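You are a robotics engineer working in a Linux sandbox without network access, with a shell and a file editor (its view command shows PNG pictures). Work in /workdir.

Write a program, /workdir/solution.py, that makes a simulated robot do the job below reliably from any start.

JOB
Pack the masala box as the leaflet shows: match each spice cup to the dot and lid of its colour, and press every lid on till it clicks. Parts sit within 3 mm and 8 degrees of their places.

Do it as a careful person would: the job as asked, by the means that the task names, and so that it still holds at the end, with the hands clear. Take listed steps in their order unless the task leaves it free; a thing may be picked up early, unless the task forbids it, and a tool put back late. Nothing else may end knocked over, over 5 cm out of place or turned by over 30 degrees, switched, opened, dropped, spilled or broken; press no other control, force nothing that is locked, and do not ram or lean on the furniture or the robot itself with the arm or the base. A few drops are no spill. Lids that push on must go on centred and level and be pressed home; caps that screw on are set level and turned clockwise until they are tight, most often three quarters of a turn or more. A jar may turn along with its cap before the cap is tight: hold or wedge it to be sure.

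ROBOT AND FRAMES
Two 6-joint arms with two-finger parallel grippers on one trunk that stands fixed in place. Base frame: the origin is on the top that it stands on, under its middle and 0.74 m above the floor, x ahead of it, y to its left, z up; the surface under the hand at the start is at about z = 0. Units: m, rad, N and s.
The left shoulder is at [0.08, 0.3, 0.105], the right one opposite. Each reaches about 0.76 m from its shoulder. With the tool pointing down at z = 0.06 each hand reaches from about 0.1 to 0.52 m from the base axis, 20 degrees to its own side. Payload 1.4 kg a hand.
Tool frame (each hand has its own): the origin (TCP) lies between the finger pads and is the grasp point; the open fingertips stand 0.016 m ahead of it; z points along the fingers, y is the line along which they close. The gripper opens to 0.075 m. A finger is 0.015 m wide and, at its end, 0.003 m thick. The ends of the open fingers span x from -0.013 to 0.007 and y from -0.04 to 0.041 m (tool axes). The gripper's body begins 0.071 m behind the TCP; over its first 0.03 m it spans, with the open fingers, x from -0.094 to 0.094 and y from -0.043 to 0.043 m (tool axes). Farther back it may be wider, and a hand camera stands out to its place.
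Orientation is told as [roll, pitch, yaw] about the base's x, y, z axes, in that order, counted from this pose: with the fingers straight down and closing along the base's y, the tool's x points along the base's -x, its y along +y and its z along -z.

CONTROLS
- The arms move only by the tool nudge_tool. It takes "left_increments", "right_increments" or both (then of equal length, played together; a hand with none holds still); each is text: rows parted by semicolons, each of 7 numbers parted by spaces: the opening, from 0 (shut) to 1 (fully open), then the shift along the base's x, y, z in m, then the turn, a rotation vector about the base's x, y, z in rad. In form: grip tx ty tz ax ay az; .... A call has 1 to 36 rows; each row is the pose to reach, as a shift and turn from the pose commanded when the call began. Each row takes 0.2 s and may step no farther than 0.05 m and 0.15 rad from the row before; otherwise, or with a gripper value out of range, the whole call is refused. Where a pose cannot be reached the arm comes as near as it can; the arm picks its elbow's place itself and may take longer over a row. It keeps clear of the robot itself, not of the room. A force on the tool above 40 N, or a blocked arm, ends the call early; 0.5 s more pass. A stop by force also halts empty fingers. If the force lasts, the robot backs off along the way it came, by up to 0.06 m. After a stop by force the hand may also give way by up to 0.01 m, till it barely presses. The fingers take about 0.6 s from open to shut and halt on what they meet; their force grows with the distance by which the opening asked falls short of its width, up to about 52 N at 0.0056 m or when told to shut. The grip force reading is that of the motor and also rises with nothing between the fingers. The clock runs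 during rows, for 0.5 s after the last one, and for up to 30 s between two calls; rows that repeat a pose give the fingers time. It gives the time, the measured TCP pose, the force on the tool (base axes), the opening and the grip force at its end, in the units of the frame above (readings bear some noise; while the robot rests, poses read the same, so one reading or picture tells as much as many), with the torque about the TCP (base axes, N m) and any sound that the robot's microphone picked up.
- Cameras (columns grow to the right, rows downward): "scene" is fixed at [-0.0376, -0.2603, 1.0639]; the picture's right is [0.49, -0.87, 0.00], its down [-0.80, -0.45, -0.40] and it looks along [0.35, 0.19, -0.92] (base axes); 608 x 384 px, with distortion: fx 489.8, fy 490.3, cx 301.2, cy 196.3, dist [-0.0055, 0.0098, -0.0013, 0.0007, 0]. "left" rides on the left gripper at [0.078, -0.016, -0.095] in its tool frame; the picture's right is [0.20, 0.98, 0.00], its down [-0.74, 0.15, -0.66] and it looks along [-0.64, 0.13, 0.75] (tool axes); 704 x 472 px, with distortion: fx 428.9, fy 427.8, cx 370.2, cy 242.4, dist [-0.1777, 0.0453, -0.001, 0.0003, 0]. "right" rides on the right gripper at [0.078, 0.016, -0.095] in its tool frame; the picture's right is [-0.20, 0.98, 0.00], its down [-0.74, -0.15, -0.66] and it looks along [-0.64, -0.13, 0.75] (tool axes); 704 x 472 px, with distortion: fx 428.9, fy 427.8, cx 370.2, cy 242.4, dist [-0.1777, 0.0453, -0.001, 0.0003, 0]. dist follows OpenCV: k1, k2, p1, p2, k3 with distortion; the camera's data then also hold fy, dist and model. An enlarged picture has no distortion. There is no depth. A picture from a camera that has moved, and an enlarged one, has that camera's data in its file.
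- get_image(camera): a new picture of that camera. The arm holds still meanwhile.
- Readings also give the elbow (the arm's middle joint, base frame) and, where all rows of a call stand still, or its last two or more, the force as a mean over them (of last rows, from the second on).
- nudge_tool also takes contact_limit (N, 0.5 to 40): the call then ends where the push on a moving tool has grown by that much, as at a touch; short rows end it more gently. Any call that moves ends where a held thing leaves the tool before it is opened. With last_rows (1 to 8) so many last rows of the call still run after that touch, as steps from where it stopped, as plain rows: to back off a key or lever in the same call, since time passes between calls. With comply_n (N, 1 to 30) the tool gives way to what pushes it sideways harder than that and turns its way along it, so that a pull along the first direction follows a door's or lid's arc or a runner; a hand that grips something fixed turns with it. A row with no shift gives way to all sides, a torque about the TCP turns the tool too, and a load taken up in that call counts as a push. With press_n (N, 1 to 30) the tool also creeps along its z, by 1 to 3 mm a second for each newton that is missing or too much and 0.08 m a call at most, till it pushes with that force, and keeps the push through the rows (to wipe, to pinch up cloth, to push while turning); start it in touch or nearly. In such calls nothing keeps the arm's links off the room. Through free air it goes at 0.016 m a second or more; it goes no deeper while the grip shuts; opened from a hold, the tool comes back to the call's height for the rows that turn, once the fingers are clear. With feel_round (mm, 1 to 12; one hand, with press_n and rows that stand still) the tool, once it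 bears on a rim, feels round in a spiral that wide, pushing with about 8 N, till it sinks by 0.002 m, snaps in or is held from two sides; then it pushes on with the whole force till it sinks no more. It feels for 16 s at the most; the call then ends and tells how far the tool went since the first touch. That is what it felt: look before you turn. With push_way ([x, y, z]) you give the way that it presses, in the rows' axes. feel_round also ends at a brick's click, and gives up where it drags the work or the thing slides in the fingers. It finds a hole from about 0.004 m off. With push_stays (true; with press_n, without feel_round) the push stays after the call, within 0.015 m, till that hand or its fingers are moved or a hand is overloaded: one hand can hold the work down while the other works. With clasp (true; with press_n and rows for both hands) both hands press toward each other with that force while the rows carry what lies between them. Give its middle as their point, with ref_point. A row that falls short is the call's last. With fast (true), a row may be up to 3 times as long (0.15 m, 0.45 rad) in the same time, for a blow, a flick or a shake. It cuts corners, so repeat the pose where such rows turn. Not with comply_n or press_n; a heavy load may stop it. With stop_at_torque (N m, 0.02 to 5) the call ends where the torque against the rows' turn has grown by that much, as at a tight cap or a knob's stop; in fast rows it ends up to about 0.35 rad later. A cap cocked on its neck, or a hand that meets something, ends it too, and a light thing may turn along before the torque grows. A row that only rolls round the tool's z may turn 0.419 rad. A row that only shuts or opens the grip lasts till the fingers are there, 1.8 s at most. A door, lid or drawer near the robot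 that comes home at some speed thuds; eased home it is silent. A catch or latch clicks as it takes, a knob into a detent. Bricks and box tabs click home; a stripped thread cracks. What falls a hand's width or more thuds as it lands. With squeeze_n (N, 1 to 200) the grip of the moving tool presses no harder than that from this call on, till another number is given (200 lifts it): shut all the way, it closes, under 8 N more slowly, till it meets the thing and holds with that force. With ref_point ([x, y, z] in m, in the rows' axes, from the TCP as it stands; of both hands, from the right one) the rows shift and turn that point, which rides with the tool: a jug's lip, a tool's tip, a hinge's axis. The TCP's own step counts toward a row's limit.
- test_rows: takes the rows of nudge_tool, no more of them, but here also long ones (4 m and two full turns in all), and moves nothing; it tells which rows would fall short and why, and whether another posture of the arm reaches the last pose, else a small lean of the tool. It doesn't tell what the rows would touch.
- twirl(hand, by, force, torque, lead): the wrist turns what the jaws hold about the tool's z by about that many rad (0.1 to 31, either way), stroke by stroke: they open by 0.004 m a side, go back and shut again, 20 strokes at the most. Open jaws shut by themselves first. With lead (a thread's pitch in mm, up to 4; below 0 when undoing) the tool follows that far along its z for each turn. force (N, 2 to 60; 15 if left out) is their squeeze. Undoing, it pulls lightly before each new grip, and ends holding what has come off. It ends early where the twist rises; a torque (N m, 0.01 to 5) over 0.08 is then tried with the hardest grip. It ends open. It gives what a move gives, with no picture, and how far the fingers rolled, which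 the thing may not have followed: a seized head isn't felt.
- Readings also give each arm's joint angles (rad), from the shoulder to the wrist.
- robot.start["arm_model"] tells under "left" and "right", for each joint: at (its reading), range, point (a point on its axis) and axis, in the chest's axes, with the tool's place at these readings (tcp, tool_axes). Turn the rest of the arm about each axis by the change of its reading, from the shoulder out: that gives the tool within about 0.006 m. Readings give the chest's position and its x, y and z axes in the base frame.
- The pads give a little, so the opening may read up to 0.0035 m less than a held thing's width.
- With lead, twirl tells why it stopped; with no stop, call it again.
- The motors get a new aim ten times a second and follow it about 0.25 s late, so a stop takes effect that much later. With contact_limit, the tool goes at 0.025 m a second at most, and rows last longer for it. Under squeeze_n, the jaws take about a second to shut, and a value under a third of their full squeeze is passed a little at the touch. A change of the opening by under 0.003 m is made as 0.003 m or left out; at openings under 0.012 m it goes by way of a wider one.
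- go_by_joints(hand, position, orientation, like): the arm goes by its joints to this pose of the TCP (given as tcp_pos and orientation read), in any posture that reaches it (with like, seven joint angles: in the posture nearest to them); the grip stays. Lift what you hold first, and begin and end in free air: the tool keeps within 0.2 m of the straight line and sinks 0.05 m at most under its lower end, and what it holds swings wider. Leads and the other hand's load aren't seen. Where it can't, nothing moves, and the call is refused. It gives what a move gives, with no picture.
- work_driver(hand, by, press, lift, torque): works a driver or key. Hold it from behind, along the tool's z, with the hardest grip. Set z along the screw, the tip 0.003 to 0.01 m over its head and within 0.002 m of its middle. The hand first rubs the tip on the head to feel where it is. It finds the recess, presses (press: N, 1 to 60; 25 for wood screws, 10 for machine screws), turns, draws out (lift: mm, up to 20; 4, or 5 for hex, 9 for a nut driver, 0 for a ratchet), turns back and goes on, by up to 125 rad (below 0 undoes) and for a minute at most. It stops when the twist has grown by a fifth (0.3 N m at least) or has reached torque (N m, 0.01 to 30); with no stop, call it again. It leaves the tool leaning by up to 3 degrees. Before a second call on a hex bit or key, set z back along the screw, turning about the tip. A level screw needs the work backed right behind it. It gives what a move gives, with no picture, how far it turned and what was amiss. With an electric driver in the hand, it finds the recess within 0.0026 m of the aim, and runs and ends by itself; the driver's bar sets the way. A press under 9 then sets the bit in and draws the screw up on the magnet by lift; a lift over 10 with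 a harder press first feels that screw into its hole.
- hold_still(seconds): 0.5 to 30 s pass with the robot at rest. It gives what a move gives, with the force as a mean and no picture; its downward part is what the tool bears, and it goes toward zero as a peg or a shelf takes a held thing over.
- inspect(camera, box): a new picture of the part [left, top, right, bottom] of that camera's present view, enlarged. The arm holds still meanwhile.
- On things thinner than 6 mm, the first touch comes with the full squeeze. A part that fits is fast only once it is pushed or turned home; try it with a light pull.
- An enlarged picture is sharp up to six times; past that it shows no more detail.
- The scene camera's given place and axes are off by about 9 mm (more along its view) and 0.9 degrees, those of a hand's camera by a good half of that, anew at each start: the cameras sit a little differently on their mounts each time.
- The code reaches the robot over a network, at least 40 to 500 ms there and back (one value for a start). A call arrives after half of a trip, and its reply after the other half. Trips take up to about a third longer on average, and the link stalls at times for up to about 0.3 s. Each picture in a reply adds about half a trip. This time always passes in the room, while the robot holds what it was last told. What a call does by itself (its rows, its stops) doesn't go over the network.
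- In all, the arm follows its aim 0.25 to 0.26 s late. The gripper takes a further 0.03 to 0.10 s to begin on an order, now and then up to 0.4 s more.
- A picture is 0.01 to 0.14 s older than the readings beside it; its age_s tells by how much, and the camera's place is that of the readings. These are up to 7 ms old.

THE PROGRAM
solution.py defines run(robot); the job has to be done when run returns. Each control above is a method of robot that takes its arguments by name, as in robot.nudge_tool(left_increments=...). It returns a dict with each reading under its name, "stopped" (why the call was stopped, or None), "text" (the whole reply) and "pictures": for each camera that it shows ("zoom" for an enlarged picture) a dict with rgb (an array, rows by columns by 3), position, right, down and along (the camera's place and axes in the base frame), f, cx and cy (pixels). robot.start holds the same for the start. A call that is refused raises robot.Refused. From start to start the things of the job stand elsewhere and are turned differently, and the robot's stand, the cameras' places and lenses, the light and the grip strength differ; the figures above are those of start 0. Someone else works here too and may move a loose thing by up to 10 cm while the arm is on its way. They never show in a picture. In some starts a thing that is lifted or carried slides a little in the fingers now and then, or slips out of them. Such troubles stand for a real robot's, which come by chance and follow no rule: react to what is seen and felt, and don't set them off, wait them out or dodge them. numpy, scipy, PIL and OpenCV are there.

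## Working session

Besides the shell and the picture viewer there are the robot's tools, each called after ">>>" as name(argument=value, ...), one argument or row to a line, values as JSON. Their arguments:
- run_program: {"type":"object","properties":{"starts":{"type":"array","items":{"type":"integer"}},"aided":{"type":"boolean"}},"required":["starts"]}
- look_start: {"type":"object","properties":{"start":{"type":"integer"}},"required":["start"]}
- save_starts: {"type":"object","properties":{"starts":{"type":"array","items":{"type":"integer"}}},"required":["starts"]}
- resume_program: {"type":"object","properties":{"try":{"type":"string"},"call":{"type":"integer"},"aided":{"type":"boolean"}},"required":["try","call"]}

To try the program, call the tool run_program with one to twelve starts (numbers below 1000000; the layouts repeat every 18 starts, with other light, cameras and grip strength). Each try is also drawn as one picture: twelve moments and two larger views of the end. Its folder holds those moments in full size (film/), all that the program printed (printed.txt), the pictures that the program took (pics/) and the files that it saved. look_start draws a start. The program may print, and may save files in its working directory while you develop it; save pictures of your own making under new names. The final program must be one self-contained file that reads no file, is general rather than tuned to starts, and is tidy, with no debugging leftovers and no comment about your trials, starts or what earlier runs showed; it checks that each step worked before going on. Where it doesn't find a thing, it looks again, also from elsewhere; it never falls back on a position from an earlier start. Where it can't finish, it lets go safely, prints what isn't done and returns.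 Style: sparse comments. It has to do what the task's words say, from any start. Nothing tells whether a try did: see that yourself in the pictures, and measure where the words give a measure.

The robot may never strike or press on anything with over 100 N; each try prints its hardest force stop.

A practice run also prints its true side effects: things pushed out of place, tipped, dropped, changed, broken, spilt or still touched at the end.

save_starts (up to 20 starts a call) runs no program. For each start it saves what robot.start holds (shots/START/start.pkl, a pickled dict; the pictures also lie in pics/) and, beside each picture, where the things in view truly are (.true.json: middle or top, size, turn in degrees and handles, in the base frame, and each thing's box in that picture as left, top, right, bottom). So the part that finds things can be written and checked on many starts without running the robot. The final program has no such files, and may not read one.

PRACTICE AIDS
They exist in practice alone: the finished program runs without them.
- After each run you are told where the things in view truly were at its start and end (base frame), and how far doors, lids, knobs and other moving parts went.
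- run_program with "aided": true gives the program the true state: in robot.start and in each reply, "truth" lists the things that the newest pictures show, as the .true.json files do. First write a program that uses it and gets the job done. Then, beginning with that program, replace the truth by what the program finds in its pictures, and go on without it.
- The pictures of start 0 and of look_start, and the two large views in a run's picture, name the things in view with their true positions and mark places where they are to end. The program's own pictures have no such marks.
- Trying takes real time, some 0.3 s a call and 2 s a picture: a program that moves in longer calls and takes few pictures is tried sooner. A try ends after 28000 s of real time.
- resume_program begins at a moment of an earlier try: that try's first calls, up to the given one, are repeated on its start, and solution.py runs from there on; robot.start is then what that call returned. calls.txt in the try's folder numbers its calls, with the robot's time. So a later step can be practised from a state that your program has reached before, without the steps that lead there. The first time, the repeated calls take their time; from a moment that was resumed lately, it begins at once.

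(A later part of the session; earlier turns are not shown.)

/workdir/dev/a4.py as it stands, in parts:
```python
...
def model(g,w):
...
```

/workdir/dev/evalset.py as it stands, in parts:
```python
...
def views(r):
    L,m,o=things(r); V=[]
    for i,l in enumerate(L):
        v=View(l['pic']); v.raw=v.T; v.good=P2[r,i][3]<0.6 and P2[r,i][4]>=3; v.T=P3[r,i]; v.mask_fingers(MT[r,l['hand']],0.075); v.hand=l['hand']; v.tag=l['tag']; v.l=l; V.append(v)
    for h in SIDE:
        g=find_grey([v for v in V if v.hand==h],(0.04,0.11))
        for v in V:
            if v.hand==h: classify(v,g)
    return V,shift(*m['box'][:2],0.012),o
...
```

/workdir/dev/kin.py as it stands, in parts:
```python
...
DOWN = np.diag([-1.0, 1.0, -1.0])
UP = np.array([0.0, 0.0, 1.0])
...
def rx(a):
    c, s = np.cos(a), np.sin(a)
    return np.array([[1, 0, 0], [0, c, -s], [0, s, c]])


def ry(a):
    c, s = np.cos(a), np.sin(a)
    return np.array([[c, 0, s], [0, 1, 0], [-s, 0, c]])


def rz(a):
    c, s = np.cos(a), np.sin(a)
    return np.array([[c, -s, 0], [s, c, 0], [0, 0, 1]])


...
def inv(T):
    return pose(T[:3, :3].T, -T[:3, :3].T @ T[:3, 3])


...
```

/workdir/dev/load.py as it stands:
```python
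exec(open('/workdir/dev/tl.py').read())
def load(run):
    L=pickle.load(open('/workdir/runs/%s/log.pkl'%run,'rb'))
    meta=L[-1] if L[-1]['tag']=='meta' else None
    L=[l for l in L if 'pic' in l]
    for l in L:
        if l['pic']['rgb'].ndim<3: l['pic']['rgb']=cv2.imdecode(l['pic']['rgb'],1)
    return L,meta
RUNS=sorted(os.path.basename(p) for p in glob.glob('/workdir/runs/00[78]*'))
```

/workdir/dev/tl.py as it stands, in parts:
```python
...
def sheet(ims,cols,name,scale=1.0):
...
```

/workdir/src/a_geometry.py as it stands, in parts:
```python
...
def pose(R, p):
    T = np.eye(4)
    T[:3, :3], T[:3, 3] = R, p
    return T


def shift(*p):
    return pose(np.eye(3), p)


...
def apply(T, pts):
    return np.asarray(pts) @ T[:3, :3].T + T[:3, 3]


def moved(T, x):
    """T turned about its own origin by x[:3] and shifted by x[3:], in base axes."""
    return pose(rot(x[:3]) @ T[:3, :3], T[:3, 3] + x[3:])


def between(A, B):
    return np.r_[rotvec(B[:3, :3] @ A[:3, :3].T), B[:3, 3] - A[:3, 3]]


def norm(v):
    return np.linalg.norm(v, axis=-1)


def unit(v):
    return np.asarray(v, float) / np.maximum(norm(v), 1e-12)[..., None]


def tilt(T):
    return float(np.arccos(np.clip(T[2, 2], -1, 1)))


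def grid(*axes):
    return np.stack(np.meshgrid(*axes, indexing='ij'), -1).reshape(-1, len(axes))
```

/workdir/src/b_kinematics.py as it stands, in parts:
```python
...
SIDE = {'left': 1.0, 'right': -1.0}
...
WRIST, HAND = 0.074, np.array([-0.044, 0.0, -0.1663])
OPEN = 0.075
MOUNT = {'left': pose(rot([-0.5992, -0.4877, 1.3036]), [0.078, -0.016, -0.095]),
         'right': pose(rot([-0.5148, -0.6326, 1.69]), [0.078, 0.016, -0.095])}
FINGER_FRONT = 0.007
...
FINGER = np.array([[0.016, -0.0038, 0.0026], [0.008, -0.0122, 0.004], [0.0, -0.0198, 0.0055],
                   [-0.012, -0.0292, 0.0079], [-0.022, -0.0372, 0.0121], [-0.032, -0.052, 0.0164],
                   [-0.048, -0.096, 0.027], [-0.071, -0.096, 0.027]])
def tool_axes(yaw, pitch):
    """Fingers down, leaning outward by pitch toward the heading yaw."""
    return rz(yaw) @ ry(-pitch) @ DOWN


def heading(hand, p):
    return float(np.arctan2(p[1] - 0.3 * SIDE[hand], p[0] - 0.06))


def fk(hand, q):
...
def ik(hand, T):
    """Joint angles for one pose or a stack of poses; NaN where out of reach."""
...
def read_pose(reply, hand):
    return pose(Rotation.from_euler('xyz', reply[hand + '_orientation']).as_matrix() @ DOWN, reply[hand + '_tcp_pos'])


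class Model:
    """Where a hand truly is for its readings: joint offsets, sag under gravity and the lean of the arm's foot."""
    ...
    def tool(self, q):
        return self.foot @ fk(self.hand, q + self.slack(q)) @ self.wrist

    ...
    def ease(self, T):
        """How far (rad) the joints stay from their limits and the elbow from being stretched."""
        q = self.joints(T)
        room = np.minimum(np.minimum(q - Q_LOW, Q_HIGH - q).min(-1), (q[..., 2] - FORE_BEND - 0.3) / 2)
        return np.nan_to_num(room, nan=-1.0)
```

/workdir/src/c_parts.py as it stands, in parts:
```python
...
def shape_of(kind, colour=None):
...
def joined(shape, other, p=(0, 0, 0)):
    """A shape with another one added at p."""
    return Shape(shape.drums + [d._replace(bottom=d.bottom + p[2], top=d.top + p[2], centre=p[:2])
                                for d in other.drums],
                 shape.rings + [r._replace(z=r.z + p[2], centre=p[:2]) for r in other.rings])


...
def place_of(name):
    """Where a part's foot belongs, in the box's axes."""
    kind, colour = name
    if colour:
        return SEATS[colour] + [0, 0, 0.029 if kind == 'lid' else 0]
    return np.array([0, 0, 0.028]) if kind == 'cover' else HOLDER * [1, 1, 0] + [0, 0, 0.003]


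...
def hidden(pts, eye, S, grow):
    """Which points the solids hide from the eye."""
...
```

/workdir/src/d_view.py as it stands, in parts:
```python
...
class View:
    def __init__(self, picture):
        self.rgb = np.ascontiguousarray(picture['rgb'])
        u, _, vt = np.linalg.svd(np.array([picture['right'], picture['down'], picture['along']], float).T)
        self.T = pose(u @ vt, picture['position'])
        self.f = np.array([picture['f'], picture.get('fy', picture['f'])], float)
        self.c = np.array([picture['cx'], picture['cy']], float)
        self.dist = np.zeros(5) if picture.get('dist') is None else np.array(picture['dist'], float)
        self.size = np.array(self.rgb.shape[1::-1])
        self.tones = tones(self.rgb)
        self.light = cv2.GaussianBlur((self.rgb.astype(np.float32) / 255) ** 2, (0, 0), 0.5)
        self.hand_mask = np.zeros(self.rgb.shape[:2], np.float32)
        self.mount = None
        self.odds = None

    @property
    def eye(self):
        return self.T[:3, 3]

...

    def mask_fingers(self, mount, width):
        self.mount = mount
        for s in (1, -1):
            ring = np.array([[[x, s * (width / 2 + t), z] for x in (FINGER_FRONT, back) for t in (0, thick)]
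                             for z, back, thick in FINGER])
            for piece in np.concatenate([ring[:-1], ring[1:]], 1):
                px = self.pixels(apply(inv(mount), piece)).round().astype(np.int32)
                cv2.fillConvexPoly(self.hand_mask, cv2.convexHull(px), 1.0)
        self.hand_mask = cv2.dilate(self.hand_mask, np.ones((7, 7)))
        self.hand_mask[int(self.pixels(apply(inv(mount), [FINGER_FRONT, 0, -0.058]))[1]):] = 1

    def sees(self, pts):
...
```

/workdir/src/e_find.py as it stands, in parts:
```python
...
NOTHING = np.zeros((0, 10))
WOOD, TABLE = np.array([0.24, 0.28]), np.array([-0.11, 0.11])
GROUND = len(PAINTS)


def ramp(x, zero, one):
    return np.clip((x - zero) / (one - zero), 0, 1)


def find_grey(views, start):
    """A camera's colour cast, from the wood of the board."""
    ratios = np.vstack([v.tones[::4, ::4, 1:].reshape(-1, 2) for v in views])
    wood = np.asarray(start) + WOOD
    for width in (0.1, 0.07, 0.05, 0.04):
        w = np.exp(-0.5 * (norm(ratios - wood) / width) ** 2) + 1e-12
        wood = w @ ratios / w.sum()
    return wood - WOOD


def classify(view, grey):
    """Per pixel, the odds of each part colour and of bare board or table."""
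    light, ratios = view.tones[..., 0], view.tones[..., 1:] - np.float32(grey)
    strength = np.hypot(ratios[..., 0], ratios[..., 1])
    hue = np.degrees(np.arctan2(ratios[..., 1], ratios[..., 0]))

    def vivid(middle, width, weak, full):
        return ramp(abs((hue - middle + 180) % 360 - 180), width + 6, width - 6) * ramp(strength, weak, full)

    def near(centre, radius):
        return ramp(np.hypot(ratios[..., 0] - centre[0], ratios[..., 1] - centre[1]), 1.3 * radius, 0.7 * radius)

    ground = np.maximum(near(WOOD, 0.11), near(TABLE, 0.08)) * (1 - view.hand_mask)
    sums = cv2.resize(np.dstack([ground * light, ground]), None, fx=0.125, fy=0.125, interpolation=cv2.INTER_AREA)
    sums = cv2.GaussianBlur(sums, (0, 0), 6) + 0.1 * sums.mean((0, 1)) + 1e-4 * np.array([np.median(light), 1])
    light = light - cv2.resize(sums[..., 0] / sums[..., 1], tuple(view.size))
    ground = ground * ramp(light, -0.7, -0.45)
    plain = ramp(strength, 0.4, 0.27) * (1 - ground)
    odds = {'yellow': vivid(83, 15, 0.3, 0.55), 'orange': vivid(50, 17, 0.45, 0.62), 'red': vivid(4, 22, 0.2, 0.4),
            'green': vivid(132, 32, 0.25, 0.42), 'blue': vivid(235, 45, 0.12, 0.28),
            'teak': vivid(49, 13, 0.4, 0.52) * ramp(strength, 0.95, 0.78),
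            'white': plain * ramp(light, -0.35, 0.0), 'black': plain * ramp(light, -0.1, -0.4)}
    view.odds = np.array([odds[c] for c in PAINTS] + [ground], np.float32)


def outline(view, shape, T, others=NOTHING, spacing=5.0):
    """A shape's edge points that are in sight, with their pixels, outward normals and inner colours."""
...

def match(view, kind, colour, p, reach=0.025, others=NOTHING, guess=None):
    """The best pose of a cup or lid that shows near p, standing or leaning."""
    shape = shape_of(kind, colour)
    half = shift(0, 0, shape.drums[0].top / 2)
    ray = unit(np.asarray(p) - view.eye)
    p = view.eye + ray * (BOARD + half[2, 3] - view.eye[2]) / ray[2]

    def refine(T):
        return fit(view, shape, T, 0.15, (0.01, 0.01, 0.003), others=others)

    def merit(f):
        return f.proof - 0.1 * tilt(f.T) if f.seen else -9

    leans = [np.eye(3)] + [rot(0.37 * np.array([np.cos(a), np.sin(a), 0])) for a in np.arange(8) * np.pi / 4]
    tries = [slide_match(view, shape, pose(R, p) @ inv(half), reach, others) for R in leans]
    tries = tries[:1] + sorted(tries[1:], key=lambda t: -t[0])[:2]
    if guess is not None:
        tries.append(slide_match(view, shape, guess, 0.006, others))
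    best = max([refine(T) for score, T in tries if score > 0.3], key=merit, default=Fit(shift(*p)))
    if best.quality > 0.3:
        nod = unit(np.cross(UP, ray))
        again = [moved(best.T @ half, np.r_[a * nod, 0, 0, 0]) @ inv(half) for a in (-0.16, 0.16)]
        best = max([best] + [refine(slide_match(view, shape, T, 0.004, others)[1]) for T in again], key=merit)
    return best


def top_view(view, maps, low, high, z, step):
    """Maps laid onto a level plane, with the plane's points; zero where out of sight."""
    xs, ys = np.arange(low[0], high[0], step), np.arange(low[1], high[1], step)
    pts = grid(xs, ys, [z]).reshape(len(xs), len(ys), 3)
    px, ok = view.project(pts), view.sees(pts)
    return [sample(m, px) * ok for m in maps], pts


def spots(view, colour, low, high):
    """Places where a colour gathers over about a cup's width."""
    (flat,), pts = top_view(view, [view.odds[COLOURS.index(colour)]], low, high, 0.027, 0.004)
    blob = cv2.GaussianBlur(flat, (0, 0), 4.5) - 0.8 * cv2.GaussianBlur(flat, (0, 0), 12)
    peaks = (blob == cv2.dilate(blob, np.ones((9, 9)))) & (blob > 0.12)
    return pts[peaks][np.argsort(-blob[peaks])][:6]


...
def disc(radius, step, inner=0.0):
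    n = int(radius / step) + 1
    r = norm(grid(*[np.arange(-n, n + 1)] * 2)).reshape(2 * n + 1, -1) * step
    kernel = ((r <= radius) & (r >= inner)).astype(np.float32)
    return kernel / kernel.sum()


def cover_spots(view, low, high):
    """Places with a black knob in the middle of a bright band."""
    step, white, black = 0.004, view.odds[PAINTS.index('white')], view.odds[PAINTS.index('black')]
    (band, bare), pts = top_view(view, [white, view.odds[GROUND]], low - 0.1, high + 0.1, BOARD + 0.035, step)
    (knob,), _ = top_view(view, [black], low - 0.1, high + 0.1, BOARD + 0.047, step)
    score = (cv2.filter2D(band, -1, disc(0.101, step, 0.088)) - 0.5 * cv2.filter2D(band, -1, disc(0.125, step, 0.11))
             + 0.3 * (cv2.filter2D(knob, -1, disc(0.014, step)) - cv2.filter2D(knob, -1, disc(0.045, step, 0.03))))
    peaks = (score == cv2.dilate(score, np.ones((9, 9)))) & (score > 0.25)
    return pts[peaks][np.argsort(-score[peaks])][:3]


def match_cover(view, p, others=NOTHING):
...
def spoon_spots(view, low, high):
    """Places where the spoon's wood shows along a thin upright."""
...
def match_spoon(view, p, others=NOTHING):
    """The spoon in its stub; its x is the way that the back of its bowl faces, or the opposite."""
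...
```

```bash
cd /workdir && cat > src/f_space.py <<'E'
# ---------------------------------------------------------------- room to move

def hull(hand, width):
    """Balls (x, y, z, radius) that fill the hand."""
    balls = [[0.083, -0.016 * SIDE[hand], -0.11, 0.02], [0.045, 0, -0.11, 0.02], [-0.044, 0, -0.2, 0.1]]
    balls += [[x, y, -0.094, 0.023] for x in (-0.075, -0.035, 0.005) for y in (-0.023, 0.023)]
    for z in (0.0147, 0.011, 0.007, 0.002, -0.004, -0.012, -0.022, -0.034, -0.048, -0.06):
        back, thick = (np.interp(-z, -FINGER[:, 0], FINGER[:, k]) for k in (1, 2))
        balls += [[x, s * (width + thick) / 2, z, thick / 2] for s in (1, -1)
                  for x in np.linspace(back + thick / 2, FINGER_FRONT - thick / 2, 5)]
    return np.array(balls)


def skin(kind, T):
    """Points (as balls) on the rim and underside of a part."""
    a = np.linspace(0, 2 * np.pi, 30, endpoint=False)
    out = np.c_[np.cos(a), np.sin(a), 0 * a]
    body = shape_of(kind).drums[0]
    pts = [k * body.radius * out for k in (0.3, 0.55, 0.8, 1)] + [body.radius * out + body.top * UP]
    return np.pad(apply(T, np.vstack(pts)), ((0, 0), (0, 1)))


def slab(top):
    return np.array([[0, 0, 0, 0, 0, 1, 2.0, -1, top, 0]])


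def fixtures(box):
    """The table, the robot's own feet and pole, and the leaflet that leans behind the box."""
    posts = [[x, y, 0, 0, 0, 1, r, 0, top, 0] for x, y, r, top in
             [(0.06, 0.3, 0.07, 0.16), (0.06, -0.3, 0.07, 0.16), (0, 0, 0.035, 1.0), (0, 0, 0.07, 0.03)]]
    leaflet = [box[0, 3] + 0.183, box[1, 3], 0.135, *unit([1, 0, -0.52]), 0.24, 0, 0.02, 0]
    return np.vstack([slab(0.005), posts, leaflet])


def clearance(balls, T, S):
    """For each pose of the balls, their least distance from the solids."""
    centre = T[..., :3, 3].reshape(-1, 3)
    S = S[norm(S[:, None, :2] - centre[:, :2]).min(1) - S[:, 6] < 0.2]
    pts = balls[:, :3] @ T[..., :3, :3].swapaxes(-1, -2) + T[..., None, :3, 3]
    z = pts @ S[:, 3:6].T - (S[:, :3] * S[:, 3:6]).sum(1)
    square = (pts ** 2).sum(-1)[..., None] - 2 * pts @ S[:, :3].T + (S[:, :3] ** 2).sum(1)
    side = np.sqrt(np.maximum(square - z * z, 0)) - S[:, 6]
    side = np.where((S[:, 9] > 0) & (S[:, 6] > 0.05), abs(side + 0.001) - 0.001, side)
    end = np.maximum(S[:, 7] - z, z - S[:, 8])
    gap = np.where((side > 0) & (end > 0), np.hypot(side, end), np.maximum(side, end))
    return (gap.min(-1) - balls[:, 3]).min(-1)


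def to_polar(hand, T):
    """The wrist's reach and bearing, the tool's height, and its yaw (from that bearing), pitch and roll."""
    R = T[:3, :3] @ DOWN
    w = T[:3, 3] - R @ HAND - [0.06, 0.3 * SIDE[hand], 0]
    bearing = np.arctan2(w[1], w[0])
    return np.r_[norm(w[:2]), bearing, T[2, 3], Rotation.from_matrix(rz(-bearing) @ R).as_euler('ZYX')]


def from_polar(hand, c):
    R = rz(c[1] + c[3]) @ ry(c[4]) @ rx(c[5])
    xy = rz(c[1])[:2, 0] * c[0] + (R @ HAND)[:2] + [0.06, 0.3 * SIDE[hand]]
    return pose(R @ DOWN, [*xy, c[2]])


def sweep(hand, a, b, step):
    """Poses from polar a (left out) to polar b, no more than step apart."""
    probe = [from_polar(hand, c) for c in np.linspace(a, b, 7)]
    moves = np.array([between(A, B) for A, B in zip(probe, probe[1:])])
    count = int(np.ceil(6 * max(norm(moves[:, 3:]).max() / step, norm(moves[:, :3]).max() / 0.11, 0.01)))
    return [from_polar(hand, c) for c in np.linspace(a, b, count + 1)[1:]]


def line(A, B, step):
    x = between(A, B)
    count = int(np.ceil(max(norm(x[3:]) / step, norm(x[:3]) / 0.11, 0.01)))
    return [moved(A, x * k / count) for k in range(1, count + 1)]


def route(model, balls, A, B, S, margin):
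    """Polar corners of the lowest way from A to B that keeps the margin, and how much it falls short of that."""
    hand = model.hand
    a, b = to_polar(hand, A), to_polar(hand, B)

    def raised(c, level):
        if c[2] >= level:
            return c
        tries = np.array([[c[0] - pull, c[1], level, *c[3:]] for pull in np.arange(0, 0.15, 0.005)])
        return tries[np.argmax(model.ease(np.array([from_polar(hand, t) for t in tries])) > 0.04)]

    def shortfall(start, end, need):
        T = np.array([from_polar(hand, start)] + sweep(hand, start, end, 0.012))
        return max(need - clearance(balls, T, S).min(), 0.0) + (model.ease(T[1:]).min() < 0)

    need_a, need_b = np.minimum(clearance(balls, np.array([A, B]), S) - 0.002, margin)
    best = (np.inf, None)
    for level in [0] + list(np.arange(min(a[2], b[2]) + 0.01, 0.24, 0.012)):
        over_a, over_b = raised(a, level), raised(b, level)
        short = shortfall(a, over_a, need_a) + shortfall(over_a, over_b, margin) + shortfall(over_b, b, need_b)
        if short < best[0] - 0.001 or short == 0:
            best = (short, [a] + [over_a] * (over_a is not a) + [over_b] * (over_b is not b) + [b])
        if short == 0:
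            break
    return best[1], best[0]


E
cat > src/g_world.py <<'E'
# ---------------------------------------------------------------- what is known of the table

PARTS = [(kind, colour) for kind in ('cup', 'lid') for colour in COLOURS] + [('cover', None), ('spoon', None)]
Sighting = namedtuple('Sighting', 'name T proof sharpness')


def body_of(name):
    return joined(shape_of('spoon'), shape_of('stub')) if name[0] == 'spoon' else shape_of(*name)


def middle_of(name, T):
    return apply(T, {'cup': 0.018, 'lid': 0.008, 'cover': 0.035, 'spoon': 0.05}[name[0]] * UP)


def overlap(a, b):
    reach = [shape_of(s.name[0]).drums[0].radius for s in (a, b)]
    return norm((middle_of(a.name, a.T) - middle_of(b.name, b.T))[:2]) < max(reach) + 0.2 * min(reach)


class World:
    def __init__(self, box):
        self.box = box
        self.fixed = fixtures(box)
        self.low, self.high = box[:2, 3] - [0.35, 0.55], box[:2, 3] + [0.2, 0.55]
        self.surveyed = False
        self.packed = set()
        self.sightings = []
        self.loose = {}
        self.ground = 0.0

    def solids(self, without=None):
        loose = [solids(body_of(name), T) for name, T in self.loose.items() if name != without]
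        inside = [solids(shape_of(*name), self.goal(name)) for name in self.packed if name != without]
        return np.vstack([self.fixed, solids(shape_of('box'), self.box), *loose, *inside])

    def obstacles(self, without=None):
        return np.vstack([self.solids(without), slab(0.005 if self.surveyed else 0.106)])

    def goal(self, name):
        return self.box @ shift(*place_of(name))

    def leads(self, view):
        """Names and places that are worth a fit in this picture."""
        box = self.box[:2, 3]
        found = [((kind, colour), p) for colour in COLOURS for p in spots(view, colour, self.low, self.high)
                 for kind in ('cup', 'lid')]
        found += [(('cover', None), p) for p in cover_spots(view, self.low, self.high)]
        found += [(('spoon', None), p + 0.05 * UP - p[2] * UP) for p in spoon_spots(view, self.low, self.high)]
        return [(name, p) for name, p in found if name not in self.packed and norm(p[:2] - box) > 0.11]

    def observe(self, view, reach):
        """Fits the loose parts within reach of a camera, updates the sightings and returns the new ones."""
        def in_range(p):
            return norm(p - view.eye) < reach and view.sees(p[None])[0] and not hidden(p[None], view.eye, self.fixed, 0)

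        old = [s for s in self.sightings if in_range(middle_of(s.name, s.T))]
        tasks = [(s.name, middle_of(s.name, s.T), s) for s in old]
        for name, p in self.leads(view):
            if in_range(p) and not any(name == other and norm(view.level(p, q[2]) - q) < 0.02 for other, q, _ in tasks):
                tasks.append((name, p, None))
        self.sightings = [s for s in self.sightings if not any(s is o for o in old)]
        S, fresh = self.solids(), []
        for name, p, before in tasks:
            others = S[norm(S[:, :2] - view.level(p, BOARD + 0.018)[:2]) > (0.07 if name[1] is None else 0.035)]
            f = match(view, name, p, others, before and before.T)
            new = Sighting(name, f.T, f.proof, f.proof / norm(p - view.eye) ** 2)
            good = f.quality > (0.3 if name[0] == 'spoon' else 0.42) and f.seen > 0.35
            if good:
                fresh.append(new._replace(sharpness=f))
            if before and good and overlap(new, before):
                kept = new if new.sharpness > 0.7 * before.sharpness else before._replace(sharpness=0.7 * before.sharpness)
                self.sightings.append(kept._replace(proof=0.7 * before.proof + new.proof))
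                continue
            if good:
                self.sightings.append(new)
            if before and outline(view, body_of(name), before.T, others).seen < 0.7:
                self.sightings.append(before)
        self.resolve()
        return fresh

    def resolve(self):
        """Of sightings that exclude each other, the best proven one counts."""
        chosen = []
        for s in sorted(self.sightings, key=lambda s: -s.proof):
            if s.name not in self.packed and not any(s.name == c.name or overlap(s, c) for c in chosen):
                chosen.append(s)
        self.loose = {s.name: s.T for s in chosen}

    def forget(self, name):
        gone = Sighting(name, self.loose[name], 0, 0) if name in self.loose else None
        self.sightings = [s for s in self.sightings if s.name != name and not (gone and overlap(s, gone))]
        self.resolve()

    def expect(self, name, T):
        self.forget(name)
        self.sightings.append(Sighting(name, T, 1.0, 0.0))
        self.resolve()

    def map_ground(self, view):
        """Notes where the bare board and the bare table show."""
        maps = [top_view(view, [view.odds[k]], self.low, self.high, z, 0.005)[0][0] for k, z in SURFACES]
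        self.ground = np.maximum(self.ground, maps)

    def free_spots(self, name):
        """Level places where a part can stand with room around it."""
        radius, S = shape_of(name[0]).drums[0].radius, self.solids(name)
        S = S[(S[:, 8] > 0.006) & (S[:, 5] > 0.5)]
        xy = grid(*[np.arange(a, b, 0.005) for a, b in zip(self.low, self.high)])
        room = (norm(xy[:, None] - S[:, :2]) - S[:, 6]).min(1) - radius
        found = []
        for seen, (_, z) in zip(self.ground, SURFACES):
            ok = (cv2.filter2D(seen, -1, disc(radius + 0.012, 0.005)).ravel() > 0.9) & (room > 0.012)
            found.append(np.c_[xy[ok], np.full(ok.sum(), z), room[ok]])
        return np.vstack(found)


E
python - <<'E'
s=open('/workdir/src/e_find.py').read()
s=s.replace("""GROUND = len(PAINTS)
""","""SURFACES = [(len(PAINTS), BOARD), (len(PAINTS) + 1, 0.0)]
""")
s=s.replace("""    ground = np.maximum(near(WOOD, 0.11), near(TABLE, 0.08)) * (1 - view.hand_mask)
""","""    bare = [near(WOOD, 0.11), near(TABLE, 0.08)]
    ground = np.maximum(*bare) * (1 - view.hand_mask)
""")
s=s.replace("""[odds[c] for c in PAINTS] + [ground], np.float32)""","""[odds[c] for c in PAINTS] + [np.minimum(b, ground) for b in bare], np.float32)""")
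s=s.replace("""    (band, bare), pts = top_view(view, [white, view.odds[GROUND]], low""","""    (band,), pts = top_view(view, [white], low""")
s=s.replace('''def match(view, kind, colour, p, reach=0.025, others=NOTHING, guess=None):
    """The best pose of a cup or lid that shows near p, standing or leaning."""
    shape = shape_of(kind, colour)
    half = shift(0, 0, shape.drums[0].top / 2)
    ray = unit(np.asarray(p) - view.eye)
    p = view.eye + ray * (BOARD + half[2, 3] - view.eye[2]) / ray[2]
''','''def match_small(view, shape, p, others, guess=None, foot=BOARD):
    """The best pose of a cup or lid that shows near p, standing or leaning."""
    half = shift(0, 0, shape.drums[0].top / 2)
    p = view.level(p, foot + half[2, 3])
''')
s=s.replace("pose(R, p) @ inv(half), reach, others)","pose(R, p) @ inv(half), 0.025, others)")
s=s.replace("nod = unit(np.cross(UP, ray))","nod = unit(np.cross(UP, p - view.eye))")
s=s.rstrip('\n')+'''


def match(view, name, p, others, guess=None):
    if name[1]:
        return match_small(view, shape_of(*name), p, others, guess)
    return match_cover(view, p, others) if name[0] == 'cover' else match_spoon(view, p, others)


'''
open('/workdir/src/e_find.py','w').write(s)
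s=open('/workdir/src/d_view.py').read()
s=s.replace('''    def mask_fingers(''','''    def level(self, p, z):
        """The point at height z that shows where p does."""
        return self.eye + (p - self.eye) * (z - self.eye[2]) / (p[2] - self.eye[2])

    def mask_fingers(''')
open('/workdir/src/d_view.py','w').write(s)
E
sed -i 's/\[a-f\]_/[a-z]_/' dev/lab.py
cat > dev/ev4.py <<'E'
exec(open('/workdir/dev/evalset.py').read())
from multiprocessing import Pool
import time
def one(r):
    cv2.setNumThreads(1); V,B,o=views(r); w=World(B); t0=time.process_time()
    for v in V:
        if not v.tag.startswith('near'): w.observe(v,0.5); w.map_ground(v)
    s='%s %.1fs n=%d'%(r,time.process_time()-t0,len(w.sightings))
    for n in PARTS:
        t=o[n]
        if n not in w.loose: s+=' MISS %s'%(n,); continue
        e=norm(apply(w.loose[n],[0,0,t['size'][2]/2])-t['centre'])
        if e>0.004 or abs(np.degrees(tilt(w.loose[n]))-t['tilt'])>5: s+=' %s %s e%.0f t%.0f/%.0f'%(*n,e*1e3,np.degrees(tilt(w.loose[n])),t['tilt'])
    im=np.dstack([w.ground[0],w.ground[1],0*w.ground[0]])*160
    for p in w.free_spots(('cup','red')): im[tuple(((p[:2]-w.low)/0.005+0.5).astype(int))][2]=255
    return s,im[::-1,::-1].astype(np.uint8)
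O=Pool(2).map(one,RUNS)
for s,im in O: print(s)
sheet([im for s,im in O],3,'m',2)
E
export OMP_NUM_THREADS=1 OPENBLAS_NUM_THREADS=1; time python dev/ev4.py
```

```text
007_start0 17.0s n=50 cup orange e5 t20/21
007_start11 17.8s n=53 cover None e82 t6/4 spoon None e6 t0/0
008_start10 19.6s n=54 cup yellow e5 t2/0
008_start13 19.5s n=57 spoon None e5 t0/0
008_start15 20.4s n=46
008_start2 10.9s n=49 cup blue e6 t28/28
008_start3 13.9s n=44
008_start4 17.7s n=53 cup green e5 t2/0 lid blue e3 t17/24
008_start5 17.0s n=48 lid white e6 t14/14
008_start8 19.5s n=48 lid white e1 t7/0
real	1m51.406s
user	3m4.615s
sys	0m2.270s
```

View /workdir/tmp/m.png

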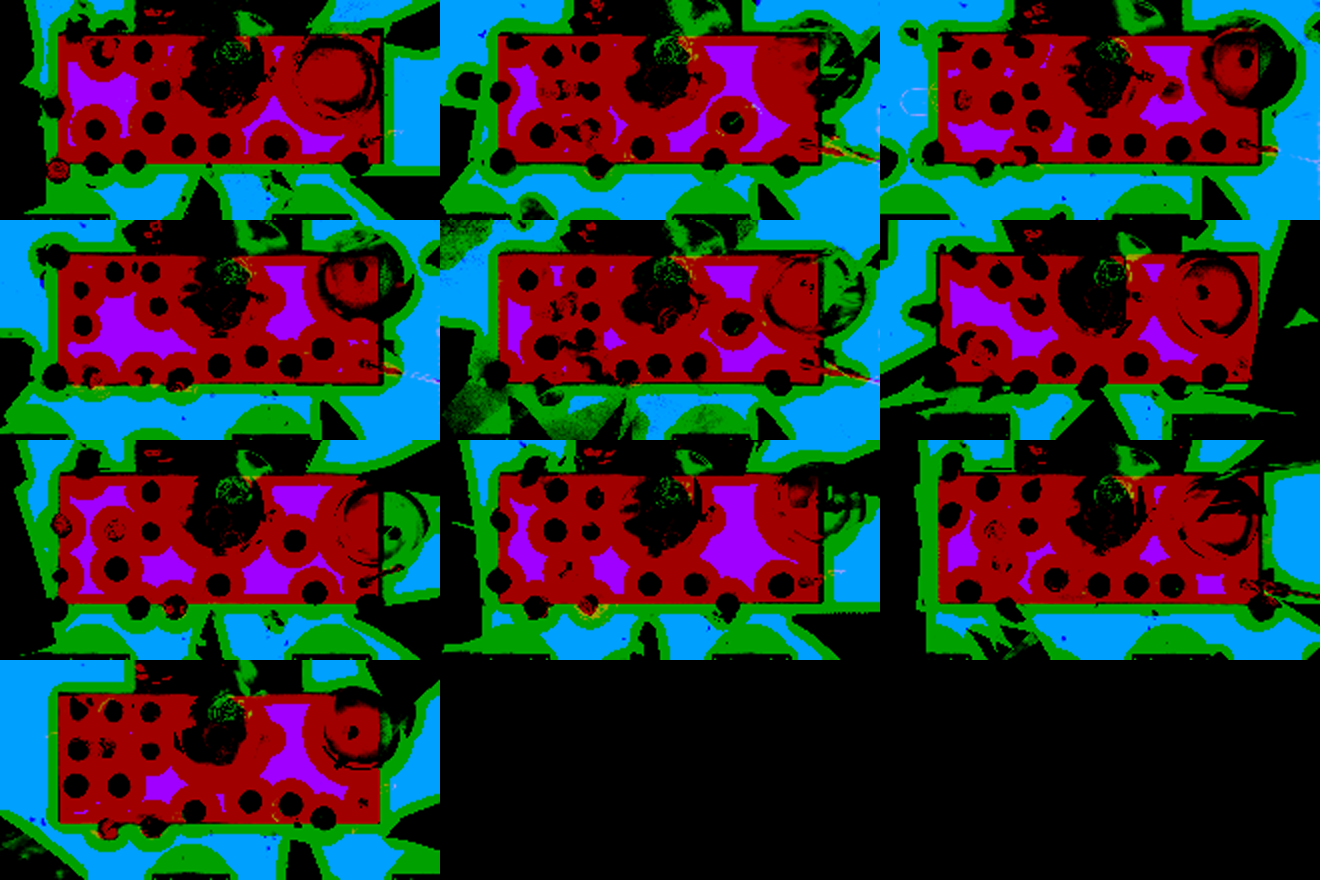

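```bash
cd /workdir && cat > src/h_arm.py <<'E'
# ---------------------------------------------------------------- moving an arm

class Mishap(Exception):
    """A step went wrong in a way that a fresh look may mend."""


Load = namedtuple('Load', 'name T')
ROWS = 18


class Link:
    """The robot, with its latest readings."""

    def __init__(self, robot):
        self.robot, self.reply = robot, robot.start

    def act(self, control, **arguments):
        self.reply = getattr(self.robot, control)(**arguments)
        return self.reply

    def picture(self, camera):
        return self.robot.get_image(camera=camera)['pictures'][camera]


class Arm:
    def __init__(self, link, hand):
        self.link, self.hand = link, hand
        self.model, self.mount, self.grey = Model(hand), MOUNT[hand], GREY
        self.opening = OPEN
        self.load = None

    @property
    def joints(self):
        return ik(self.hand, read_pose(self.link.reply, self.hand))

    @property
    def T(self):
        return self.model.tool(self.joints)

    @property
    def width(self):
        return self.link.reply[self.hand + '_width']

    def balls(self):
        if self.load is None:
            return hull(self.hand, self.opening)
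        return np.vstack([hull(self.hand, self.width), skin(self.load.name[0], self.load.T)])

    def send(self, moves, **options):
        rows = '; '.join(' '.join('%.5f' % v for v in (self.opening / OPEN, *x[3:], *x[:3])) for x in moves)
        return self.link.act('nudge_tool', **{self.hand + '_increments': rows}, **options)

    def follow(self, poses, **options):
        for first in range(0, len(poses), ROWS):
            aims = [fk(self.hand, self.model.joints(T)) for T in poses[first:first + ROWS]]
            if not np.isfinite(aims).all():
                raise Mishap('a pose is out of reach')
            here = read_pose(self.link.reply, self.hand)
            aims = [T for A, B in zip([here] + aims, aims) for T in line(A, B, 0.048, 0.125)]
            stopped = self.send([between(here, T) for T in aims], **options)['stopped']
            self.check_load()
            if stopped:
                raise Mishap(stopped)

    def check_load(self):
        if self.load and self.width < 0.5 * GRIPS[self.load.name[0]].width:
            raise Mishap('the %s slipped out' % self.load.name[0])

    def glide(self, T, step=0.015):
        self.follow(line(self.T, T, step))

    def settle(self, T, point=np.zeros(3), within=0.0007, tries=3):
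        """Corrects what friction and sag have left; point (tool axes) is where it matters."""
        for _ in range(tries):
            here = self.T
            if norm(apply(here, point) - apply(T, point)) < within and norm(between(here, T)[:3]) < 0.015:
                break
            self.follow([T])

    def travel(self, T, S, margin=0.015):
        corners, short = route(self.model, self.balls(), self.T, T, S, margin)
        if short > 0.7 * margin:
            raise Mishap('there is no free way')
        poses = []
        for a, b in zip(corners, corners[1:]):
            poses += poses[-1:] + sweep(self.hand, a, b, 0.03 if self.load else 0.04)
        self.follow(poses)

    def grip(self, opening, **options):
        self.opening = opening
        return self.send(np.zeros((2, 6)), **options)

    def snap(self):
        view = View(self.link.picture(self.hand))
        view.joints, view.width = self.joints, self.width
        return self.place_view(view)

    def place_view(self, view):
        view.T = self.model.tool(view.joints) @ self.mount
        view.mask_fingers(self.mount, view.width)
        classify(view, self.grey)
        return view

    def viewpoint(self, target, S, distance, slant, turn=0.0, margin=0.025):
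        """A free pose that shows the target from about this distance and slant, with the hand turned by about turn."""
        ray = self.mount[:3, :3] @ unit([0, -0.17, 1])
        ways = grid(np.arange(-1.75, 1.8, 0.25), np.arange(-0.4, 0.65, 0.1), [0.85, 1, 1.15, 1.4, 1.7])
        R = np.array([tool_axes(heading(self.hand, target) + yaw, pitch) for yaw, pitch, _ in ways])
        T = np.tile(np.eye(4), (len(ways), 1, 1))
        T[:, :3, :3], T[:, :3, 3] = R, target - (R @ ray) * distance * ways[:, 2:] - R @ self.mount[:3, 3]
        cost = abs(np.arccos(-(R @ ray)[:, 2]) - slant) + 1.5 * abs(ways[:, 2] - 1) + 0.5 * abs(ways[:, 0] - turn)
        order = [k for k, ease in zip(np.argsort(cost), self.model.ease(T[np.argsort(cost)])) if ease > 0.1]
        return next((T[k] for k in order if clearance(self.balls(), T[k], S) > margin), None)

    def rest_pose(self):
        side = SIDE[self.hand]
        return pose(tool_axes(0.7 * side, 0.15), [0.26, 0.47 * side, 0.17])


E
cat > src/i_plan.py <<'E'
# ---------------------------------------------------------------- choosing grasps

Grip = namedtuple('Grip', 'height width approach release squeeze rise')
GRIPS = {'cup': Grip(0.027, 0.052, 0.07, 0.057, 15, 0.046), 'lid': Grip(0.0195, 0.014, 0.036, 0.028, 40, 0.018),
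         'cover': Grip(0.046, 0.027, 0.05, 0.045, 200, 0.028), 'spoon': Grip(0.079, 0.025, 0.045, 0.042, 20, 0.035)}
PAD = np.array([0, 0, 0.01])
PITCHES = np.radians([5, 13, 20, 26, 32])
LOOK = shift(0, 0, -0.055)
Plan = namedtuple('Plan', 'cost arm pitch pick place spot', defaults=(None,) * 5)


def grasp(kind, yaw, pitch):
    """The tool's pose in a part's axes."""
    R = tool_axes(yaw, pitch)
    return pose(R, GRIPS[kind].height * UP - R @ PAD)


def lifted(T, height):
    return shift(0, 0, height) @ T


def rate(arm, kind, P, S, rise=None):
    """For each pitch, the cost and the yaw of the best way to take a part at P, or to lower it there by rise."""
    grip, facing = GRIPS[kind], heading(arm.hand, P[:3, 3]) - np.arctan2(P[1, 0], P[0, 0])
    turns = np.radians(np.arange(-100, 101, 10))
    if kind == 'spoon':
        turns = np.array([(0.5 * np.pi - facing) % np.pi - 0.5 * np.pi])
    ways = grid(PITCHES, turns)
    T = np.array([P @ grasp(kind, facing + turn, pitch) for pitch, turn in ways])
    if rise is None:
        ease = arm.model.ease(np.array([T, lifted(T, 0.03 if kind == 'spoon' else 0.018), T @ LOOK])).min(0)
        checks = [(grip.approach, T), (grip.approach, T @ shift(0, 0, -0.02)), (OPEN, T @ LOOK)]
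    else:
        ease = arm.model.ease(np.array([T, lifted(T, rise)])).min(0)
        checks = [(grip.release, T), (grip.release, lifted(T, 0.015))]
    room, ok = np.full(len(T), -1.0), ease > 0.02
    if ok.any():
        room[ok] = np.min([clearance(hull(arm.hand, width), poses[ok], S) for width, poses in checks], 0)
    cost = 3 * ramp(ease, 0.2, 0.02) ** 2 + 4 * ramp(room, 0.01, 0.001) ** 2 + 0.3 * abs(ways[:, 1]) + abs(ways[:, 0] - 0.25)
    cost = np.where(room > 0.001, cost, np.inf).reshape(len(PITCHES), -1)
    return cost.min(1), facing + turns[cost.argmin(1)]


def pair(arm, pick, place, spot=None):
    k = int(np.argmin(pick[0] + place[0]))
    return Plan(pick[0][k] + place[0][k], arm, PITCHES[k], pick[1][k], place[1][k], spot)


def cheapest(plans):
    return min(plans, key=lambda plan: plan.cost, default=Plan(np.inf))


def make_plan(world, arms, name):
    """The best grasp that takes a part to its place or, failing that, to a spot from which one does."""
    kind, P, S = name[0], world.loose[name], world.obstacles(name)
    picks = {arm: rate(arm, kind, P, S) for arm in arms}
    places = {arm: rate(arm, kind, world.goal(name), S, GRIPS[kind].rise) for arm in arms}
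    direct = cheapest(pair(arm, picks[arm], places[arm]) for arm in arms)
    if direct.cost < 3 + min(pick[0].min() for pick in picks.values()) + min(place[0].min() for place in places.values()):
        return direct
    if kind == 'spoon':
        return direct
    giver, taker = (min(arms, key=lambda arm: rates[arm][0].min()) for rates in (picks, places))
    free = world.free_spots(name)
    reach = [norm(free[:, :2] - [0.06, 0.3 * SIDE[arm.hand]]) for arm in (giver, taker)]
    rank = (sum(10 * np.maximum(abs(r - 0.33) - 0.07, 0) for r in reach) + ramp(free[:, 3], 0.04, 0.012)
            + norm(free[:, :2] - P[:2, 3]) + norm(free[:, :2] - world.box[:2, 3]))
    plans = [direct]
    for _ in range(5 * (len(free) > 0)):
        spot = shift(*free[rank.argmin(), :3])
        rank[norm(free[:, :2] - spot[:2, 3]) < 0.03] += 10
        first = pair(giver, picks[giver], rate(giver, kind, spot, S, 0.02), spot)
        plans.append(first._replace(cost=first.cost + pair(taker, rate(taker, kind, spot, S), places[taker]).cost + 2))
    return cheapest(plans)


E
python - <<'E'
s=open('/workdir/src/f_space.py').read()
s=s.replace('''def line(A, B, step):
    x = between(A, B)
    count = int(np.ceil(max(norm(x[3:]) / step, norm(x[:3]) / 0.11, 0.01)))''','''def line(A, B, step, turn=0.11):
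    x = between(A, B)
    count = int(np.ceil(max(norm(x[3:]) / step, norm(x[:3]) / turn, 0.01)))''')
open('/workdir/src/f_space.py','w').write(s)
s=open('/workdir/src/e_find.py').read()
s=s.replace("WOOD, TABLE = np.array([0.24, 0.28]), np.array([-0.11, 0.11])","GREY, WOOD, TABLE = np.array([[0.04, 0.11], [0.24, 0.28], [-0.11, 0.11]])")
s=s.replace("def find_grey(views, start):","def find_grey(views):").replace("wood = np.asarray(start) + WOOD","wood = GREY + WOOD")
open('/workdir/src/e_find.py','w').write(s)
s=open('/workdir/src/d_view.py').read()
s=s.replace("""        self.mount = None
        self.odds = None
""","""        self.mount = self.joints = self.width = self.odds = None
""")
s=s.replace("""        self.mount = mount
        for s in (1, -1):""","""        self.mount, mask = mount, np.zeros_like(self.hand_mask)
        for s in (1, -1):""").replace("cv2.fillConvexPoly(self.hand_mask,","cv2.fillConvexPoly(mask,").replace("cv2.dilate(self.hand_mask,","cv2.dilate(mask,")
open('/workdir/src/d_view.py','w').write(s)
E
sed -i 's/,(0.04,0.11))/)/' dev/evalset.py dev/ev3.py
cat > dev/ev5.py <<'E'
# plan every part of every layout from the truth
exec(open('/workdir/dev/evalset.py').read())
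from multiprocessing import Pool
import time
def one(r):
    cv2.setNumThreads(1); V,B,o=views(r); w=World(B)
    for v in V:
        if not v.tag.startswith('near'): w.observe(v,0.5); w.map_ground(v)
    return w
if not os.path.exists('/workdir/tmp/worlds.pkl'): pickle.dump([w.__dict__ for w in Pool(2).map(one,RUNS)],open('/workdir/tmp/worlds.pkl','wb'))
def two(a):
    r,d=a; w=World(d['box']); w.__dict__.update(d); w.surveyed=True; arms=[Arm(None,h) for h in SIDE]; s=r; t0=time.process_time()
    for n in PARTS:
        s+=' %s%s:'%(n[0][:2],(n[1] or '')[:3])
        for k in range(3):
            p=make_plan(w,arms,n); 
            if not np.isfinite(p.cost): s+='NONE'; break
            G=grasp(n[0],p.pick,p.pitch); A=lifted(w.loose[n]@G,0.018); goal=w.goal(n) if p.spot is None else p.spot
            Bp=lifted(goal@grasp(n[0],p.place,p.pitch),GRIPS[n[0]].rise if p.spot is None else 0.02)
            c,short=route(p.arm.model,np.vstack([hull(p.arm.hand,GRIPS[n[0]].width),skin(n[0],inv(G))]),A,Bp,w.obstacles(n),0.008 if p.spot is None else 0.012)
            s+='%s%d/%.1f%s'%(p.arm.hand[0].upper(),np.degrees(p.pitch)+.1,p.cost,'(!%.3f)'%short if short else '')
            if p.spot is None: break
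            s+='>'; w.expect(n,p.spot)
        w.packed.add(n); w.forget(n)
    return s+' %.0fs'%(time.process_time()-t0)
for s in Pool(2).map(two,zip(RUNS,pickle.load(open('/workdir/tmp/worlds.pkl','rb')))): print(s)
E
export OMP_NUM_THREADS=1 OPENBLAS_NUM_THREADS=1; time python dev/ev5.py
```

```text
007_start0 cuyel:L26/0.5 cured:L32/2.9 cugre:L13/2.5>R20/0.4 cuwhi:R26/0.6 cubla:L20/0.4 cublu:L13/0.4 cuora:NONE liyel:R13/1.2 lired:R13/1.2 ligre:R13/1.3 liwhi:R5/7.0>R20/1.6 libla:R13/1.5 liblu:R32/5.4 liora:R5/1.1 co:R13/0.0 sp:R13/0.3 2s
007_start11 cuyel:R26/0.4 cured:L13/2.4>R13/0.4 cugre:R32/1.7 cuwhi:R13/0.2 cubla:L32/1.6 cublu:R13/0.4 cuora:R32/1.9 liyel:R5/1.1 lired:R13/1.4 ligre:R13/1.2 liwhi:R13/1.3 libla:R5/1.3 liblu:R32/3.6 liora:R20/1.9 co:R20/0.2 sp:R13/0.6 1s
008_start10 cuyel:R26/0.6 cured:R13/0.6 cugre:L13/2.4>R13/0.3 cuwhi:R13/0.2 cubla:L32/1.6 cublu:R13/0.4 cuora:R32/1.9 liyel:R5/1.1 lired:R20/1.6 ligre:R13/1.2 liwhi:R13/1.2 libla:R5/1.1 liblu:L32/2.6 liora:R5/1.1 co:R20/0.2 sp:R13/0.3 1s
008_start13 cuyel:R26/0.4 cured:R32/1.0 cugre:L20/2.5>R13/0.3 cuwhi:R13/0.2 cubla:L32/1.6 cublu:R13/0.4 cuora:R32/1.9 liyel:R5/1.1 lired:L20/3.5>R5/1.1 ligre:R13/1.2 liwhi:R13/1.2 libla:R5/1.1 liblu:L32/2.8 liora:R5/1.1 co:R20/0.2 sp:R13/0.2 1s
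008_start15 cuyel:R26/0.4 cured:R13/0.5 cugre:L13/2.4>R13/0.3 cuwhi:R13/0.2 cubla:R13/1.0 cublu:R13/0.4 cuora:R32/1.9 liyel:R5/1.1 lired:R13/1.4 ligre:R13/1.2 liwhi:R13/1.4 libla:R5/1.1 liblu:L32/2.8 liora:R5/1.1 co:R13/0.0 sp:R13/0.3 1s
008_start2 cuyel:L13/0.1 cured:L26/0.6 cugre:L26/0.7 cuwhi:R26/0.5 cubla:L13/0.3 cublu:NONE cuora:L13/2.5 liyel:L13/1.2 lired:R13/1.2 ligre:NONE liwhi:R5/5.9>L13/1.5 libla:L13/1.2 liblu:L5/1.5 liora:R5/1.1 co:R13/0.0 sp:R13/0.5 2s
008_start3 cuyel:L20/0.2 cured:L32/1.2 cugre:NONE cuwhi:R32/0.8 cubla:L13/0.3 cublu:L13/0.4 cuora:L20/2.6 liyel:R13/1.2 lired:R13/1.5 ligre:R20/1.7 liwhi:R5/8.1>L26/1.9 libla:R20/1.9 liblu:L13/1.2 liora:R5/1.1 co:R20/0.2 sp:R13/0.2 1s
008_start4 cuyel:L26/0.5 cured:L32/2.8 cugre:L13/2.5>R20/0.4 cuwhi:R26/0.6 cubla:L20/0.4 cublu:L13/0.4 cuora:R32/2.2 liyel:R13/1.2 lired:L32/3.4 ligre:L32/9.2>R13/1.3 liwhi:R26/2.3 libla:R13/1.5 liblu:L13/1.3 liora:R32/5.9 co:R13/0.1 sp:R13/0.4 1s
008_start5 cuyel:R32/0.8 cured:L13/2.4>R13/0.3 cugre:R13/0.4 cuwhi:R20/0.4 cubla:L26/0.7 cublu:R20/0.6 cuora:R32/2.1 liyel:R5/1.1 lired:L13/3.8>R5/1.4 ligre:R13/1.2 liwhi:R20/1.6 libla:R13/1.2 liblu:L20/1.8 liora:R5/1.1 co:R13/0.0 sp:R13/0.3 2s
008_start8 cuyel:L13/0.0 cured:L13/0.4 cugre:L20/0.3 cuwhi:L20/0.5 cubla:L20/0.6 cublu:L13/0.1 cuora:L32/2.1 liyel:L5/1.1 lired:L5/1.1 ligre:L13/1.2 liwhi:L13/1.2 libla:L5/1.1 liblu:L5/1.1 liora:L5/2.5 co:L32/1.8 sp:L32/1.6 1s
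real	2m4.339s
user	3m25.175s
sys	0m1.988s
```

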